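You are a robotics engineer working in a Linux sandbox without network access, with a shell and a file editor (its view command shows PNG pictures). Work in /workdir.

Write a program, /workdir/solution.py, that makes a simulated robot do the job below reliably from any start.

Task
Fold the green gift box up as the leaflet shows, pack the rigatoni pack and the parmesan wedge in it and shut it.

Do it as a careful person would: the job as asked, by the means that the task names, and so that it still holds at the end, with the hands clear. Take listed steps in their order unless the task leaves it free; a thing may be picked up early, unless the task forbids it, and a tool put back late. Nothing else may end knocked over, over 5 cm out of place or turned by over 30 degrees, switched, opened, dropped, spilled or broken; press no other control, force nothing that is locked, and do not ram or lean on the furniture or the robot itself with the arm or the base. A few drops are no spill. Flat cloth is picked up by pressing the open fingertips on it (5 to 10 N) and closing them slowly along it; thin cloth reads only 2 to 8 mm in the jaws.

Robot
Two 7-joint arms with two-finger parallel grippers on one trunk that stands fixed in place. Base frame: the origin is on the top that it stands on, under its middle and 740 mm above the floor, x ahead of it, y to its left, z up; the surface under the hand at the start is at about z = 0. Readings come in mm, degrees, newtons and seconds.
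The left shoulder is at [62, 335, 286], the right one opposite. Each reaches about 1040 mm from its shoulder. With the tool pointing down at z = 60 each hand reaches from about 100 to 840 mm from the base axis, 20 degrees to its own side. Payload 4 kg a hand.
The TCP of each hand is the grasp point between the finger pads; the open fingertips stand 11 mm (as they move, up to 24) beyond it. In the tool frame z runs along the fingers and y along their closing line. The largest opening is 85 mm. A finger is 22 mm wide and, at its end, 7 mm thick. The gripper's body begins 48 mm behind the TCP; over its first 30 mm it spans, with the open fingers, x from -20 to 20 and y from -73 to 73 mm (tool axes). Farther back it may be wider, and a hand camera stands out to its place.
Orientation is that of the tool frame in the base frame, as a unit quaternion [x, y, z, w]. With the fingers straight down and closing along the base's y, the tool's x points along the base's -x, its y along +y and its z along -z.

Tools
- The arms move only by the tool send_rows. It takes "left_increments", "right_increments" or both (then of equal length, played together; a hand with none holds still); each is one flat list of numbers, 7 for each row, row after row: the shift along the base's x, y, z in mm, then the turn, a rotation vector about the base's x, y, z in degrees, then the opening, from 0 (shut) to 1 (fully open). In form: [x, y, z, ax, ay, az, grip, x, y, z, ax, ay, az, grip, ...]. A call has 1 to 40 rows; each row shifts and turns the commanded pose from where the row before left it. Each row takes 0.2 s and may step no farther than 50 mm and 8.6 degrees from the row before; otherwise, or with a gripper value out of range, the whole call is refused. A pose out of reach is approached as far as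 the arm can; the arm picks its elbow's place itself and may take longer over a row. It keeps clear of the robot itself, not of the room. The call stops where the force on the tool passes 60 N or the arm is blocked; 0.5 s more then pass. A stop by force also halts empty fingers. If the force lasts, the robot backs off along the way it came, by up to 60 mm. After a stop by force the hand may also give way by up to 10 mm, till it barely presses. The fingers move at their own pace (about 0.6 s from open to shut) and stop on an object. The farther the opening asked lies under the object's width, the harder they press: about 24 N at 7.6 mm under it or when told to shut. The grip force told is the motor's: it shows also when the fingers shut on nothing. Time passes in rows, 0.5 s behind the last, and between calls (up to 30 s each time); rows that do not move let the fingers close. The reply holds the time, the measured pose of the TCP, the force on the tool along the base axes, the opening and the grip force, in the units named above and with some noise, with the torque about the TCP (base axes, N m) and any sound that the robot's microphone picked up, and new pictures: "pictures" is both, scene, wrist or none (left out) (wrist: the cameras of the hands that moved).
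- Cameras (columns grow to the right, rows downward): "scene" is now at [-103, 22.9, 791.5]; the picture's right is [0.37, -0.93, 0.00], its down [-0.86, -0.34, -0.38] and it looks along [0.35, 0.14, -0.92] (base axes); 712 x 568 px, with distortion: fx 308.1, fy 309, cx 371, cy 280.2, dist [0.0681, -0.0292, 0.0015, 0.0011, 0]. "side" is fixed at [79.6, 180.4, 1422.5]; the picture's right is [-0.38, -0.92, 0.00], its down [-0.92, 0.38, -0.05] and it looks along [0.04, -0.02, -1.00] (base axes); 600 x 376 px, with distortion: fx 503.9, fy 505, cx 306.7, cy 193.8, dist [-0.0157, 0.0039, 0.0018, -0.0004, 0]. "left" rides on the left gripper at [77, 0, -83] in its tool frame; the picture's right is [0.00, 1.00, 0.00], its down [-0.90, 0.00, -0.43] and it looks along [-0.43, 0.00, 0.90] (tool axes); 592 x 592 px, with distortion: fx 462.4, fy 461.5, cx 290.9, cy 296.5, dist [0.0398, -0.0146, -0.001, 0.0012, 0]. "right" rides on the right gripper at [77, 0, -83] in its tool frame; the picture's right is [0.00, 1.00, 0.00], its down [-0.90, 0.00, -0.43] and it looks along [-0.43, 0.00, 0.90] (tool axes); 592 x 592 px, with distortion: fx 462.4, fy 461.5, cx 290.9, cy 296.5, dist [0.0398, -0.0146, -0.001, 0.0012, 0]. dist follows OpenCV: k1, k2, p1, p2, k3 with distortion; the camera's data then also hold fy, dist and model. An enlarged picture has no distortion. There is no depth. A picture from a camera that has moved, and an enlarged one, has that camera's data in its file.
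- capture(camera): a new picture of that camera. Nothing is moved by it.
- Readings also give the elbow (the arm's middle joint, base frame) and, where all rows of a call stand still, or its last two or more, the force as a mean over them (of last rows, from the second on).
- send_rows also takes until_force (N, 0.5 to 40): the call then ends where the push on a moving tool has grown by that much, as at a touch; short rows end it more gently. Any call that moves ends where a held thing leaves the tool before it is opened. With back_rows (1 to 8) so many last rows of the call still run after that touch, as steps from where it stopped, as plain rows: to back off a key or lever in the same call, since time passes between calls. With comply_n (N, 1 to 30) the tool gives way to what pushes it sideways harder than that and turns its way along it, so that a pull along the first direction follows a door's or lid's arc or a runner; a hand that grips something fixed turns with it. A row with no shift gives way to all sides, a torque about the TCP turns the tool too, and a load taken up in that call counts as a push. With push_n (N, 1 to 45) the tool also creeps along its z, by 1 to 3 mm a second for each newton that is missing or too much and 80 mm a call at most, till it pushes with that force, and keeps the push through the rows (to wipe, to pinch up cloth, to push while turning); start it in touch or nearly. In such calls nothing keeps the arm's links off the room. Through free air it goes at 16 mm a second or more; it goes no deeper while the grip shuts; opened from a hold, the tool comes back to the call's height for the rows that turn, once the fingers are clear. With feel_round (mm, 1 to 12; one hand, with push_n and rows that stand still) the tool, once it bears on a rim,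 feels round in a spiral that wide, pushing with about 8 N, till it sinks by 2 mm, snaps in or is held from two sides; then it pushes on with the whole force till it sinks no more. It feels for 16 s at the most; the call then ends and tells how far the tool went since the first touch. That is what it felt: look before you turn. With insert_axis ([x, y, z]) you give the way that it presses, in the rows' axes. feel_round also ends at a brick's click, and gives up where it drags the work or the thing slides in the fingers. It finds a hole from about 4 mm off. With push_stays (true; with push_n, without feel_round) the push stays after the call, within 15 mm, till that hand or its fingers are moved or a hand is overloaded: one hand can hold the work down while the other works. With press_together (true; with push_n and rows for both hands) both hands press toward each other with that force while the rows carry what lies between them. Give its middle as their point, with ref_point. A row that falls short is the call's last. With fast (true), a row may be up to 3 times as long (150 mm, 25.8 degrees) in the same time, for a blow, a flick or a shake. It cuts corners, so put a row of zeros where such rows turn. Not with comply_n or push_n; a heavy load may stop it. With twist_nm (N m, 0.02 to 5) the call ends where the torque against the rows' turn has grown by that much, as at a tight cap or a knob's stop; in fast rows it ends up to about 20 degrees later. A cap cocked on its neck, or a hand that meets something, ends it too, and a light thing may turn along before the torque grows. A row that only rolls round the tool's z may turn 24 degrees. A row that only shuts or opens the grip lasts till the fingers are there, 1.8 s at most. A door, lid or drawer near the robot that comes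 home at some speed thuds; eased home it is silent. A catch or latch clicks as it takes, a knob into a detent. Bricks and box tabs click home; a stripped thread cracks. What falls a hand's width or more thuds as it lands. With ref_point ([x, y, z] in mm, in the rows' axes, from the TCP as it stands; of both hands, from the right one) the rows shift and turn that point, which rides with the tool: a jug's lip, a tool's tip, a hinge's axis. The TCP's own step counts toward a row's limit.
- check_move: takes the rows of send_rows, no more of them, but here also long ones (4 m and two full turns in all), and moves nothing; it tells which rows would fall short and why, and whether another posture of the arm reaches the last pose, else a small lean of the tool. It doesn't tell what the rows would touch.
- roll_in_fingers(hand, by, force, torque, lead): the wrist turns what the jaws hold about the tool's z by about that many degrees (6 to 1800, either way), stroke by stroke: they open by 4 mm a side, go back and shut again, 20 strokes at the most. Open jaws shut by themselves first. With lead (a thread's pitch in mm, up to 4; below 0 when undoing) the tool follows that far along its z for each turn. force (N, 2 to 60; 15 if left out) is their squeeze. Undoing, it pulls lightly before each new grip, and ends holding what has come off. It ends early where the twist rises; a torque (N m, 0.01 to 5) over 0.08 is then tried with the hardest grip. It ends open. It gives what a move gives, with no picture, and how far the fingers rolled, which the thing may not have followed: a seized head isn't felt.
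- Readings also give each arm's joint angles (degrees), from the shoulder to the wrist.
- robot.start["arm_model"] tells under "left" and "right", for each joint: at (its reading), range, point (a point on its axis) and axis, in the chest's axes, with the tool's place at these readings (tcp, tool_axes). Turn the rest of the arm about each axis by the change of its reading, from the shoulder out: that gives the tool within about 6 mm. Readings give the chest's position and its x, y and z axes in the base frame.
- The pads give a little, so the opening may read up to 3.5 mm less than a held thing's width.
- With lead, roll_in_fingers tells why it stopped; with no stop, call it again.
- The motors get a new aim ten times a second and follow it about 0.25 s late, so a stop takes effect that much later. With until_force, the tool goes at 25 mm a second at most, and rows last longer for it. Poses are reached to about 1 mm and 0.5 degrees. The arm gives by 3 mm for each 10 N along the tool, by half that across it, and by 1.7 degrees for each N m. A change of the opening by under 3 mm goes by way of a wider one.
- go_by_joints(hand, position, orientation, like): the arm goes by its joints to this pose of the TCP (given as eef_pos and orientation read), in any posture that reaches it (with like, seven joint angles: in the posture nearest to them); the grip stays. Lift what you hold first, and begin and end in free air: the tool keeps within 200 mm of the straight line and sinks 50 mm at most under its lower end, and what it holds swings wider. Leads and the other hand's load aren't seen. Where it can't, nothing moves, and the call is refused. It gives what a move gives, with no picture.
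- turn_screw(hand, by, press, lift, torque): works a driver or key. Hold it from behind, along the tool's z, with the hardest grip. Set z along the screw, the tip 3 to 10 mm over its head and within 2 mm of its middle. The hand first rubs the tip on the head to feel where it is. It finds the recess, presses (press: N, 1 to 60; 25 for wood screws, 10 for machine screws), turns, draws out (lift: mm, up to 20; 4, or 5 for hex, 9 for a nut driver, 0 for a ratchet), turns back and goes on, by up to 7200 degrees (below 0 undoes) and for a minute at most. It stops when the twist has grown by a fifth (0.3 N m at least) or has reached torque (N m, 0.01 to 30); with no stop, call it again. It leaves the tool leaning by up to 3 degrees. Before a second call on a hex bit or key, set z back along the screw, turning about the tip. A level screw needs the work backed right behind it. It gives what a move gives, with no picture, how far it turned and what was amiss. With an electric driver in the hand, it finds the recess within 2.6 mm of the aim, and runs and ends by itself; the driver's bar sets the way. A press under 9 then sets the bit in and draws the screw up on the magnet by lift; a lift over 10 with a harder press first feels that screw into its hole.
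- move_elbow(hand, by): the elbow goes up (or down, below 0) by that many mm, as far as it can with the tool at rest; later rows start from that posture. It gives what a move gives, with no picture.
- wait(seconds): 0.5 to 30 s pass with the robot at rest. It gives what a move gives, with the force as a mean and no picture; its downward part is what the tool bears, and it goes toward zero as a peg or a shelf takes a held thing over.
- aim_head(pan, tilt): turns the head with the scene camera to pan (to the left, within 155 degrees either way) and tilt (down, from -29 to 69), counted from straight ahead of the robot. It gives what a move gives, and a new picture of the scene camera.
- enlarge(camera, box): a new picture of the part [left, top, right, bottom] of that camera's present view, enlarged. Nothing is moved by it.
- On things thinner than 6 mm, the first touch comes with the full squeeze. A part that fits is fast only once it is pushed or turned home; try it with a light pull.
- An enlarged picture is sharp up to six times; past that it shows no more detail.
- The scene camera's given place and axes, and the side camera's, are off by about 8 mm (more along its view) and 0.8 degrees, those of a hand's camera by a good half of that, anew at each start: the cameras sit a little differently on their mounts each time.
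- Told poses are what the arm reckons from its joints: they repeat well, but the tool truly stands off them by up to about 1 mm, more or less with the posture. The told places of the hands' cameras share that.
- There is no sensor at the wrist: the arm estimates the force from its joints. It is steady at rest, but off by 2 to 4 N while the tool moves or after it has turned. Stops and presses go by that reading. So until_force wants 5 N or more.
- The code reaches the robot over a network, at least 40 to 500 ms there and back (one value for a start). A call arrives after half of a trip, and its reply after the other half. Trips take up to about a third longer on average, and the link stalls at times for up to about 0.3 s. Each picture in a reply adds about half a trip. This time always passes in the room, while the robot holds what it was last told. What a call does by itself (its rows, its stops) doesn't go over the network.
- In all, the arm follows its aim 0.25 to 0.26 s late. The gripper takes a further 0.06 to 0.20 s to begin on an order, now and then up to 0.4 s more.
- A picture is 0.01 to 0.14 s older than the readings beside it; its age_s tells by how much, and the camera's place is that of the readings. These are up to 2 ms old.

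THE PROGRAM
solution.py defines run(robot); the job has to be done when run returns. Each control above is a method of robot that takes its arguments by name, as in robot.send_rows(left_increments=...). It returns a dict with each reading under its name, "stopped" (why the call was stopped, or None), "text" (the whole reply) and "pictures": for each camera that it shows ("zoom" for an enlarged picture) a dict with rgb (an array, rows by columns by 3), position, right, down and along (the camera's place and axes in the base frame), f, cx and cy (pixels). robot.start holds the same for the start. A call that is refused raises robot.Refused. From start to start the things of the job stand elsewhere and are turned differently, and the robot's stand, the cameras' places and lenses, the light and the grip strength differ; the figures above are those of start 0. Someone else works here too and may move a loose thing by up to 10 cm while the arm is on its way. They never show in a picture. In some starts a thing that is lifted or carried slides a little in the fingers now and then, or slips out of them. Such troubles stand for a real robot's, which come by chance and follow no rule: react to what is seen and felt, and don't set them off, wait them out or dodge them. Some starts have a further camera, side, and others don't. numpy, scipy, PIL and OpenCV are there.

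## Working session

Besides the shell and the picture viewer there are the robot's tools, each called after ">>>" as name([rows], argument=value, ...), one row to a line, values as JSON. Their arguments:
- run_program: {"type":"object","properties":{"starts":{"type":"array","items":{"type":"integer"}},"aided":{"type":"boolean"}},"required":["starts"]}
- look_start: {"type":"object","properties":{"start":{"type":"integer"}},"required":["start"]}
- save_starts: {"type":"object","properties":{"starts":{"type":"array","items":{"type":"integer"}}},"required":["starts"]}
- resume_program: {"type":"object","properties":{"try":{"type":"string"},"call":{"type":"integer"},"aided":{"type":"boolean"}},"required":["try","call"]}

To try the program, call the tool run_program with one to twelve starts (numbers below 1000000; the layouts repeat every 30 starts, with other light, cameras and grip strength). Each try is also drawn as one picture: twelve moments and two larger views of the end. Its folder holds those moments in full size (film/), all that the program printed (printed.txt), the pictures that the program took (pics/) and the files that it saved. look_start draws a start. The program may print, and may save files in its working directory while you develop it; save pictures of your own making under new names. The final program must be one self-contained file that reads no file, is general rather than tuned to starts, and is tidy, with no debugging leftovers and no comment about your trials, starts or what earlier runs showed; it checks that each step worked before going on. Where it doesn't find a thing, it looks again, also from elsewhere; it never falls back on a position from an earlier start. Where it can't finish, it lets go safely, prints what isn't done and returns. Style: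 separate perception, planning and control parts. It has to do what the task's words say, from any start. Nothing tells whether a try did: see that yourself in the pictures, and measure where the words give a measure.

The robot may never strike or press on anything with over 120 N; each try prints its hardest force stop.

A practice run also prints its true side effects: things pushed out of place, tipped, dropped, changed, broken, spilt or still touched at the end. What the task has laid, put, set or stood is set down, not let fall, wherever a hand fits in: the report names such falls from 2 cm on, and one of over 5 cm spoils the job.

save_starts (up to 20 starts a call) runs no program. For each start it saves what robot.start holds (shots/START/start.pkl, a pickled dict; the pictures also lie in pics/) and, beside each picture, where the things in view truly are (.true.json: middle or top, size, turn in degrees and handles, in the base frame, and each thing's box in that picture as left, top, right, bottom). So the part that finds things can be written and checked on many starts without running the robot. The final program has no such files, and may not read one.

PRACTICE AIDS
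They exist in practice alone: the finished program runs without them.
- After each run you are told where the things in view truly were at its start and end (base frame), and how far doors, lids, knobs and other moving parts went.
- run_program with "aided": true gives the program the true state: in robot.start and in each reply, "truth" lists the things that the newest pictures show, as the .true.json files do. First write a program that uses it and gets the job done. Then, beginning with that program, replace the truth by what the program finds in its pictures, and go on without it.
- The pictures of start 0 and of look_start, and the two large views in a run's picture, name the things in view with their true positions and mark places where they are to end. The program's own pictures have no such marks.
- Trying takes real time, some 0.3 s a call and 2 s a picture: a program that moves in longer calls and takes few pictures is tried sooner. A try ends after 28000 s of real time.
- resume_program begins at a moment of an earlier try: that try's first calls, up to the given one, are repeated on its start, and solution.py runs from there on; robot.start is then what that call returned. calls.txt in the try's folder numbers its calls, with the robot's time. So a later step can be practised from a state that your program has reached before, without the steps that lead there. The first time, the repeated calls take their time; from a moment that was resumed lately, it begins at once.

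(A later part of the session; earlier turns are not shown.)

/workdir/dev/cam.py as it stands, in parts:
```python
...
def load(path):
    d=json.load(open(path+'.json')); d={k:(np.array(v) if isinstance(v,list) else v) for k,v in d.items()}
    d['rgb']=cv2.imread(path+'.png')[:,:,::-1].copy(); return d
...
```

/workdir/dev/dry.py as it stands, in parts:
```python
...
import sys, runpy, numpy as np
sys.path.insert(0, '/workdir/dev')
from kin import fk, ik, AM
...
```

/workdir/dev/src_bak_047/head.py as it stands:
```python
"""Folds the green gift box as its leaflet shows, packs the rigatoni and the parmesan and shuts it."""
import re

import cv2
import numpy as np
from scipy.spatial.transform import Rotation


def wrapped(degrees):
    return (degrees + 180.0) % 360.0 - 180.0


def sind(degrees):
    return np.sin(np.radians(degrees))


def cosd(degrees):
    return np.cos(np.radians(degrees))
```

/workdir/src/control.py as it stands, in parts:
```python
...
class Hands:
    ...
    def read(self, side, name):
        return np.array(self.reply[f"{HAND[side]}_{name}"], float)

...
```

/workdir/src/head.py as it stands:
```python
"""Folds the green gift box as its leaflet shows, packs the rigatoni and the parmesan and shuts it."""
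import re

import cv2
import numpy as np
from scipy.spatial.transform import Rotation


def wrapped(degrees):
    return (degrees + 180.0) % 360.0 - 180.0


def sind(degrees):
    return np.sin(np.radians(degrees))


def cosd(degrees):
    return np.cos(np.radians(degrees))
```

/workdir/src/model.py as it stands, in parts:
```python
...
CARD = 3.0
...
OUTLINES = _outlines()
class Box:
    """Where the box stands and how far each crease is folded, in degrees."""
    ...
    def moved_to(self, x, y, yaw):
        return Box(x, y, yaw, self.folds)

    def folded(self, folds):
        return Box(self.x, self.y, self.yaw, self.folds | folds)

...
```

View /tmp/m.png

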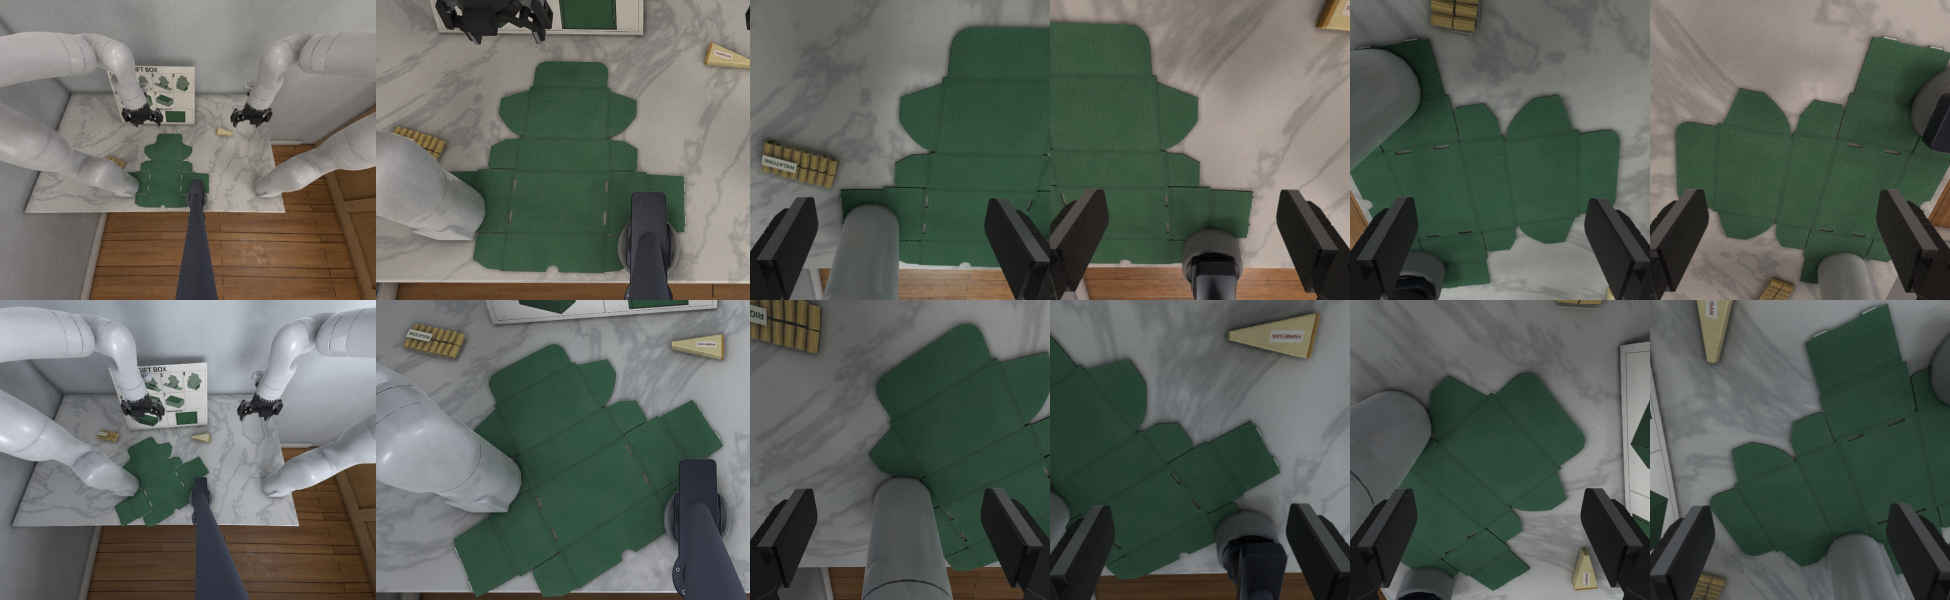

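```bash
cd /workdir; sed -i 's/^from scipy.spatial.transform import Rotation/from scipy.ndimage import map_coordinates\nfrom scipy.optimize import least_squares\nfrom scipy.spatial.transform import Rotation/' src/head.py
cat > src/sight.py <<'E'
# ---------------------------------------------------------------------------------------------
# Perception: what the pictures show
# ---------------------------------------------------------------------------------------------
class View:
    """One picture. `errors` holds for each camera how it sits off its told pose: [turn (deg), shift (mm)]."""

    def __init__(self, camera, picture, errors):
        self.camera, self.errors = camera, errors
        self.told_position = np.array(picture["position"], float)
        self.told_axes = np.array([picture["right"], picture["down"], picture["along"]], float)
        self.mount = np.eye(3) if camera == "scene" else self.told_axes
        self.focal = np.array([picture["f"], picture.get("fy", picture["f"])])
        self.centre = np.array([picture["cx"], picture["cy"]])
        self.distortion = picture.get("dist", np.zeros(5))
        rgb = cv2.GaussianBlur(picture["rgb"].astype(np.float32), (0, 0), 0.8)
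        darkest = rgb.min(axis=2)
        white = np.median(rgb[darkest >= np.percentile(darkest, 80)], axis=0)
        red, green, blue = np.moveaxis(rgb / white, 2, 0)
        self.size = red.shape
        self.tint = green - red
        self.green = (np.minimum(green - red, green - 0.9 * blue) / (green + 0.02) > 0.17).astype(np.float32)
        self.yellow = (((red - blue) / (red + 0.05) > 0.2) & (red > 0.93 * green) & (red < 1.6 * green) & (red > 0.2)).astype(np.float32)
        self.brown = np.clip(red - green, 0.0, None)

    @property
    def position(self):
        return self.told_position + self.errors[self.camera][3:] @ self.mount

    def project(self, points):
        """Pixels (column, row) of points of the base frame."""
        turn = cv2.Rodrigues(np.radians(self.errors[self.camera][:3] @ self.mount))[0]
        local = (points - self.position) @ turn @ self.told_axes.T
        x, y = np.moveaxis(np.clip(local[..., :2] / np.maximum(local[..., 2:], 1.0), -1.6, 1.6), -1, 0)
        k1, k2, p1, p2, k3 = self.distortion
        r2 = np.minimum(x * x + y * y, 2.6)
        radial = 1 + r2 * (k1 + r2 * (k2 + r2 * k3))
        bent = np.stack([x * radial + 2 * p1 * x * y + p2 * (r2 + 2 * x * x),
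                         y * radial + p1 * (r2 + 2 * y * y) + 2 * p2 * x * y], axis=-1)
        return bent * self.focal + self.centre

    def pixels_per_mm(self, points):
        return self.focal[0] / np.maximum((points - self.position) @ self.told_axes[2], 1.0)

    def shows(self, pixels):
        return ((pixels > 2) & (pixels < np.array(self.size[::-1]) - 3)).all(axis=-1)

    @staticmethod
    def sample(image, pixels):
        return map_coordinates(image, [pixels[..., 1], pixels[..., 0]], order=1)

    def face_height(self, frame):
        """Which face of a panel is turned toward the camera."""
        return CARD if (self.position - frame[:3, 3]) @ frame[:3, 2] > CARD / 2 else 0.0

    def faces(self, box):
        """{panel: corners of the face that is turned toward the camera}"""
        return {panel: placed(frame, OUTLINES[panel], self.face_height(frame)) for panel, frame in box.frames().items()}

    def silhouette(self, box):
        return filled(self.size, [self.project(face) for face in self.faces(box).values()])


class Plan:
    """A level grid of points round (x, y), for pictures as seen from straight above."""

    def __init__(self, x, y, half_x, half_y, step, z=0.0):
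        self.corner, self.step = np.array([x - half_x, y - half_y]), step
        xs, ys = np.arange(0.0, 2 * half_x + 1e-6, step), np.arange(0.0, 2 * half_y + 1e-6, step)
        self.points = np.stack(np.broadcast_arrays(xs[None, :] + x - half_x, ys[:, None] + y - half_y, z), axis=-1)

    def of(self, view, image):
        return view.sample(image, view.project(self.points))

    def place(self, cells):
        return self.corner + self.step * np.asarray(cells, float)


def placed(frame, flat_points, z):
    return flat_points @ frame[:3, :2].T + frame[:3, 2] * z + frame[:3, 3]


def filled(size, polygons):
    mask = np.zeros(size, np.float32)
    for polygon in polygons:
        cv2.fillPoly(mask, [np.round(polygon * 8).astype(np.int32)], 1.0, shift=3)
    return mask


def _edge_samples(spacing=5.0):
    """{panel: (points along its outline, their outward normals)}"""
    samples = {}
    for panel, corners in OUTLINES.items():
        sense = np.sign(cv2.contourArea(corners.astype(np.float32), oriented=True))
        points, normals = [], []
        for a, b in zip(corners, np.roll(corners, -1, axis=0)):
            length = np.linalg.norm(b - a)
            count = max(1, int((length - 4.0) / spacing))
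            points += [a + (b - a) * (0.5 + (k - (count - 1) / 2) * spacing / length) for k in range(count)]
            normals += [sense * np.array([b[1] - a[1], a[0] - b[0]]) / length] * count
        samples[panel] = np.array(points), np.array(normals)
    return samples


EDGE_SAMPLES = _edge_samples()


class Outline:
    """Where one view shows green end, looked for within `reach` mm of the outline that `box` would have."""

    def __init__(self, view, box, reach):
        self.view = view
        frames = box.frames()
        self.heights = {panel: view.face_height(frame) for panel, frame in frames.items()}
        points = self._points(frames, 0.0, 0.0)
        pixels, scale = view.project(points), view.pixels_per_mm(points)
        along = view.project(self._points(frames, 0.0, 1.0)) - pixels
        normals = along[:, ::-1] * [1, -1] / np.maximum(np.linalg.norm(along, axis=1, keepdims=True), 1e-6)
        width = ((view.project(self._points(frames, 1.0, 0.0)) - pixels) * normals).sum(axis=1) / scale
        normals *= (np.sign(width) * scale)[:, None]
        body = view.silhouette(box)
        bare = view.sample(body, pixels + 3.0 * normals) + view.sample(body, pixels + 7.0 * normals) == 0
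        expected = bare & (np.abs(width) > 0.2) & view.shows(pixels + 4.0 * normals) & view.shows(pixels - 4.0 * normals)

        offsets = np.arange(-reach - 3.0, reach + 3.01, 0.25)
        lines = pixels[expected, None] + offsets[:, None] * normals[expected, None]
        tint, green = view.sample(view.tint, lines), view.sample(view.green, lines)
        fall = (tint[:, 8:-16] - tint[:, 16:-8]) * (green[:, :-24] > 0.5) * (green[:, 24:] < 0.5) * view.shows(lines[:, 24:])
        fall = np.maximum(fall, 0.0)
        best = (fall * (1.0 - 0.5 * np.abs(offsets[12:-12]) / reach)).argmax(axis=1)
        weights = fall * (np.abs(np.arange(fall.shape[1]) - best[:, None]) <= 4)
        found = fall.max(axis=1) > 0.02
        offset = (weights @ offsets[12:-12])[found] / weights.sum(axis=1)[found]

        self.expected = int(expected.sum())
        self.chosen = np.flatnonzero(expected)[found]
        self.seen = pixels[self.chosen] + offset[:, None] * normals[self.chosen]
        self.normals = normals[self.chosen] / scale[self.chosen, None] ** 2

    def _points(self, frames, out, along):
        return np.vstack([placed(frames[panel], points + out * normals + along * normals[:, ::-1] * [1, -1], self.heights[panel])
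                          for panel, (points, normals) in EDGE_SAMPLES.items()])

    def misses(self, frames):
        """How many mm the outline of the panels in these frames lies outside of the one seen."""
        pixels = self.view.project(self._points(frames, 0.0, 0.0)[self.chosen])
        return ((pixels - self.seen) * self.normals).sum(axis=1)


def search_box(view, guess, yaws):
    """Where, turned by one of `yaws`, a box folded like `guess` covers most of the green."""
    step, half = 4.0, 300.0
    plan = Plan(250.0, 0.0, 350.0 + half, 420.0 + half, step)
    green = plan.of(view, view.green - 0.25).astype(np.float32)
    eye, cells = view.position, int(2 * half / step) + 1
    results = []
    for yaw in yaws:
        shadows = [eye[:2] + (face - eye)[:, :2] * eye[2] / (eye[2] - face[:, 2:])
                   for face in view.faces(guess.moved_to(guess.x, guess.y, yaw)).values()]
        shape = filled((cells, cells), [(shadow - [guess.x, guess.y] + half) / step for shadow in shadows])
        rim = cv2.dilate(shape, np.ones((9, 9))) - shape
        _, score, _, cell = cv2.minMaxLoc(cv2.matchTemplate(green, shape - rim, cv2.TM_CCORR))
        results.append((score, *(plan.place(cell) + half), yaw))
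    return guess.moved_to(*max(results)[1:])


def fit_box(views, box, creases=(), cameras=(), reaches=(12.0, 6.0, 3.0, 2.0)):
    """Fits the box's place, the given creases and the given cameras' errors to the outlines seen.
    Returns the box and the share of its outline that was seen where it should be."""
    errors = views[0].errors
    start = np.hstack([box.x, box.y, box.yaw, *(box.folds[crease] for crease in creases), *(errors[name] for name in cameras)])
    prior = np.hstack([start[:3 + len(creases)], np.zeros(6 * len(cameras))])
    spread = np.hstack([50.0, 50.0, 20.0, [10.0] * len(creases), [0.6, 0.6, 0.6, 6.0, 6.0, 6.0] * len(cameras)])

    def applied(values):
        errors.update(zip(cameras, values[3 + len(creases):].reshape(-1, 6).copy()))
        return box.moved_to(*values[:3]).folded(dict(zip(creases, values[3:])))

    def misses(values):
        frames = applied(values).frames()
        return np.hstack([outline.misses(frames) for outline in outlines])

    def residuals(values):
        miss = misses(values) / (reach / 4)
        return np.hstack([miss / (1 + miss ** 2) ** 0.25, (values - prior) / spread])

    values = start
    for reach in reaches:
        outlines = [Outline(view, applied(values), reach) for view in views]
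        values = least_squares(residuals, values, x_scale=spread, xtol=1e-5, ftol=1e-4, max_nfev=15).x
    share = (np.abs(misses(values)) < 1.2).sum() / max(1, sum(outline.expected for outline in outlines))
    return applied(values), share
E
cat > dev/lib.py <<'E'
import numpy as np, cv2, pickle, sys, glob, os
G={}; exec(compile(''.join(open(f'/workdir/src/{n}.py').read() for n in ('head','control','model','sight','plan') if os.path.exists(f'/workdir/src/{n}.py')),'all','exec'),G)
globals().update({k:v for k,v in G.items() if not k.startswith('__')})
np.set_printoptions(precision=2,suppress=True,linewidth=200)
def overlay(view,rgb,box,reach=3,sc=1):
    im=cv2.resize(np.ascontiguousarray(rgb[...,::-1]),None,fx=sc,fy=sc,interpolation=cv2.INTER_CUBIC); im=(255*(im/255.)**0.7).astype(np.uint8)
    for f in view.faces(box).values(): cv2.polylines(im,[np.round(((view.project(f)+.5)*sc-.5)*8).astype(np.int32)],True,(255,0,255),1,cv2.LINE_AA,3)
    o=Outline(view,box,reach); m=o.misses(box.frames())
    for p,e in zip(o.seen,m): cv2.circle(im,tuple(np.round(((p+.5)*sc-.5)*8).astype(int)),12,(0,255,255) if abs(e)<1.2 else (0,0,255),-1,cv2.LINE_AA,3)
    return im
E
cat > /tmp/c.py <<'E'
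import sys,time; sys.path.insert(0,'/workdir/dev')
from lib import *
ALL={}
for n in (0,7,18,24):
    out,b=pickle.load(open(f'/workdir/runs/048_start{n}/survey.pkl','rb'))
    E={c:np.zeros(6) for c in('scene','left','right')}
    V=[View(c,p,E) for c,p in out]; t=time.time()
    box=search_box(V[0],Box(200,0,0),np.arange(-180,180,4.)); s0=(box.x,box.y,box.yaw)
    box,q=fit_box(V[1:2],box); s1=(box.x,box.y,box.yaw)
    box,q=fit_box(V[1:],box,cameras=list(E),reaches=(20,12,6,3,2))
    print(n,np.subtract(s0,b),np.subtract(s1,b),np.subtract((box.x,box.y,box.yaw),b),'q%.2f %.1fs'%(q,time.time()-t),*E.values())
    for v in V[1:]:
        o=Outline(v,box,3); m=o.misses(box.frames()); print('   ',v.camera,len(m),o.expected,'med %.2f mad %.2f'%(np.median(m),np.median(abs(m-np.median(m)))),end='')
        for i,e in zip(o.chosen,m): ALL.setdefault(i,[]).append(e)
    print()
P=np.vstack([p for p,_ in EDGE_SAMPLES.values()]); N=[k for k,(p,_) in EDGE_SAMPLES.items() for _ in p]
last=None
for i in sorted(ALL):
    if N[i].startswith('right') or len(ALL[i])<3 or P[i][1]<-10: continue
    if N[i]!=last: print('\n',N[i],end=': '); last=N[i]
    print('(%.0f,%.0f)%.1f'%(*P[i],np.median(ALL[i])),end=' ')
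E
python3 /tmp/c.py
```

```text
0 [ 3.5  -7.3   0.72] [ 2.59 -4.16 -0.44] [-2.16 -0.77  0.69] q0.73 2.4s [-0.08  0.87  1.09 10.3   0.59  4.34] [ 0.51 -0.03 -0.48  2.01  4.03 -4.67] [-0.09  0.51 -0.57 -0.89 -2.32 -3.76]
    scene 245 272 med 0.05 mad 0.37    left 159 183 med 0.10 mad 0.26    right 135 172 med 0.08 mad 0.50    left 213 269 med 0.01 mad 0.32    right 217 259 med 0.05 mad 0.52
7 [-15.84  -5.25   0.62] [-13.47  -3.1   -0.55] [-0.7   0.14 -0.15] q0.61 2.4s [ 0.2   0.44  0.41 12.96 -2.77 21.37] [-0.86 -0.13 -0.44 -1.17 -5.75  0.34] [-0.55  0.12 -0.21  1.3  -1.87  2.04]
    scene 209 271 med 0.03 mad 0.30    left 124 176 med 0.03 mad 0.32    right 131 168 med 0.03 mad 0.34    left 177 247 med 0.04 mad 0.57    right 178 252 med 0.02 mad 0.56
18 [ 2.1  12.95 -1.95] [ 0.3   8.14 -0.17] [-2.39  0.03 -0.01] q0.64 2.3s [-0.36  0.38  0.17  1.35 -3.28  5.26] [-0.53 -0.3   0.09  4.56 -2.66 -5.19] [-0.02  0.33  0.32 -3.44 -2.62  8.03]
    scene 226 272 med 0.05 mad 0.50    left 135 176 med 0.31 mad 0.31    right 135 169 med 0.08 mad 0.40    left 199 265 med 0.07 mad 0.52    right 204 265 med 0.02 mad 0.59
24 [  4.18 -18.59   0.16] [  3.23 -18.86  -0.11] [-2.14  0.68 -0.14] q0.62 2.3s [ 0.57  0.47  0.14  1.59 10.42  2.03] [-0.74 -0.03  0.22 -0.02  0.11 -3.06] [-0.03  0.75  1.24 -4.71 -2.7  -0.78]
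    scene 211 268 med 0.05 mad 0.49    left 99 179 med 0.08 mad 0.66    right 136 181 med 0.08 mad 0.22    left 157 211 med 0.09 mad 0.49    right 154 216 med 0.06 mad 0.39

 front: (-117,-10)1.2 (-117,10)1.0 (-117,15)0.0 (-117,20)0.0 (-117,25)-0.0 (-117,30)0.0 (-117,35)-0.0 (-117,40)0.0 (-117,45)-0.0 (-117,50)0.0 (-117,55)-0.0 (-117,60)-0.0 (-117,65)-0.0 (-117,70)-0.2 (-117,75)-0.1 (-117,80)-0.3 
 tuck: (226,73)0.0 (231,73)0.1 (236,73)0.0 (241,73)0.0 (246,73)0.0 (251,73)0.0 (256,73)0.1 (265,72)0.3 (272,68)0.6 (277,60)-0.1 (278,50)-1.7 (278,45)-1.8 (278,40)-1.7 (278,35)-1.8 (278,30)-1.8 (278,25)-1.8 (278,20)-1.8 (278,15)-1.8 (278,10)-1.8 (278,5)-2.0 (278,0)-2.1 (278,-5)-1.8 (278,-10)-1.8 
 left back ear: (67,134)-0.6 (72,134)-0.7 (77,134)-0.6 (82,134)-0.7 (87,134)-0.6 (92,134)-0.8 (97,134)-0.6 (104,130)0.1 (106,126)0.1 (109,122)0.3 (111,117)0.4 (114,113)0.3 (117,104)1.3 (117,99)1.5 (117,95)1.4 
 left front ear: (-67,134)-0.6 (-72,134)-0.5 (-77,134)-0.3 (-82,134)-0.3 (-87,134)-0.6 (-92,134)-0.6 (-97,134)-0.4 (-104,130)0.4 (-106,126)0.7 (-109,122)0.3 (-111,117)0.7 (-114,113)1.0 (-117,104)1.8 (-117,99)1.8 (-117,95)1.8 (-118,90)2.1 
 left wing: (129,100)-0.0 (137,109)-0.0 (145,117)-0.0 (149,120)0.0 (157,126)-0.0 (162,129)-0.0 (173,132)0.2 (178,132)0.2 (183,132)0.2 (188,132)0.1 (193,132)0.3 (201,126)1.1 (203,121)1.1 (204,116)1.1 (206,112)1.1 (208,107)1.1 (209,102)1.0 (211,97)0.9 (213,93)0.8 (214,88)0.8 (216,83)0.8 
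 left outer: (-57,135)0.1 (-57,140)0.8 (-57,145)0.6 (57,145)0.5 (57,140)0.3 
 left strip: (-57,155)2.3 (57,155)2.6 
 left inner: (-53,165)1.0 (-52,170)0.8 (-52,175)0.9 (-52,180)1.0 (-52,185)0.8 (-52,190)0.8 (-51,194)0.8 (-51,199)0.8 (-51,204)0.6 (-51,209)0.6 (-50,214)0.6 (-45,221)0.1 (-40,221)0.0 (-35,221)-0.6 (-30,221)-0.3 (-25,221)-0.3 (-20,221)-0.6 (-15,221)0.1 (-10,221)0.1 (-5,221)0.3 (0,221)0.3 (5,221)0.3 (10,221)0.3 (15,221)0.3 (20,221)-0.4 (25,221)-0.3 (30,221)-0.1 (35,221)-0.3 (40,221)0.0 (45,221)0.3 (50,214)0.7 (51,209)0.7 (51,204)0.9 (51,199)0.6 (51,194)0.8 (52,190)0.8 (52,185)0.6 (52,180)0.4 (52,175)0.8 (52,170)0.6 (53,165)0.8 
```

```bash
cd /workdir; ls; wc -l src/*.py dev/*.py
```

```text
dev
pics
runs
shots
solution.py
src
start0
  167 src/control.py
   20 src/head.py
  101 src/model.py
   93 src/plan.py
  191 src/sight.py
  296 src/steps.py
   14 dev/cam.py
   49 dev/cloud.py
  105 dev/dry.py
   14 dev/geo.py
   32 dev/kin.py
   13 dev/layouts.py
   10 dev/lib.py
   14 dev/mont.py
   14 dev/overview.py
   15 dev/t1.py
   12 dev/t2.py
    7 dev/t3.py
   76 dev/truth.py
  100 dev/xlib.py
 1343 total
```

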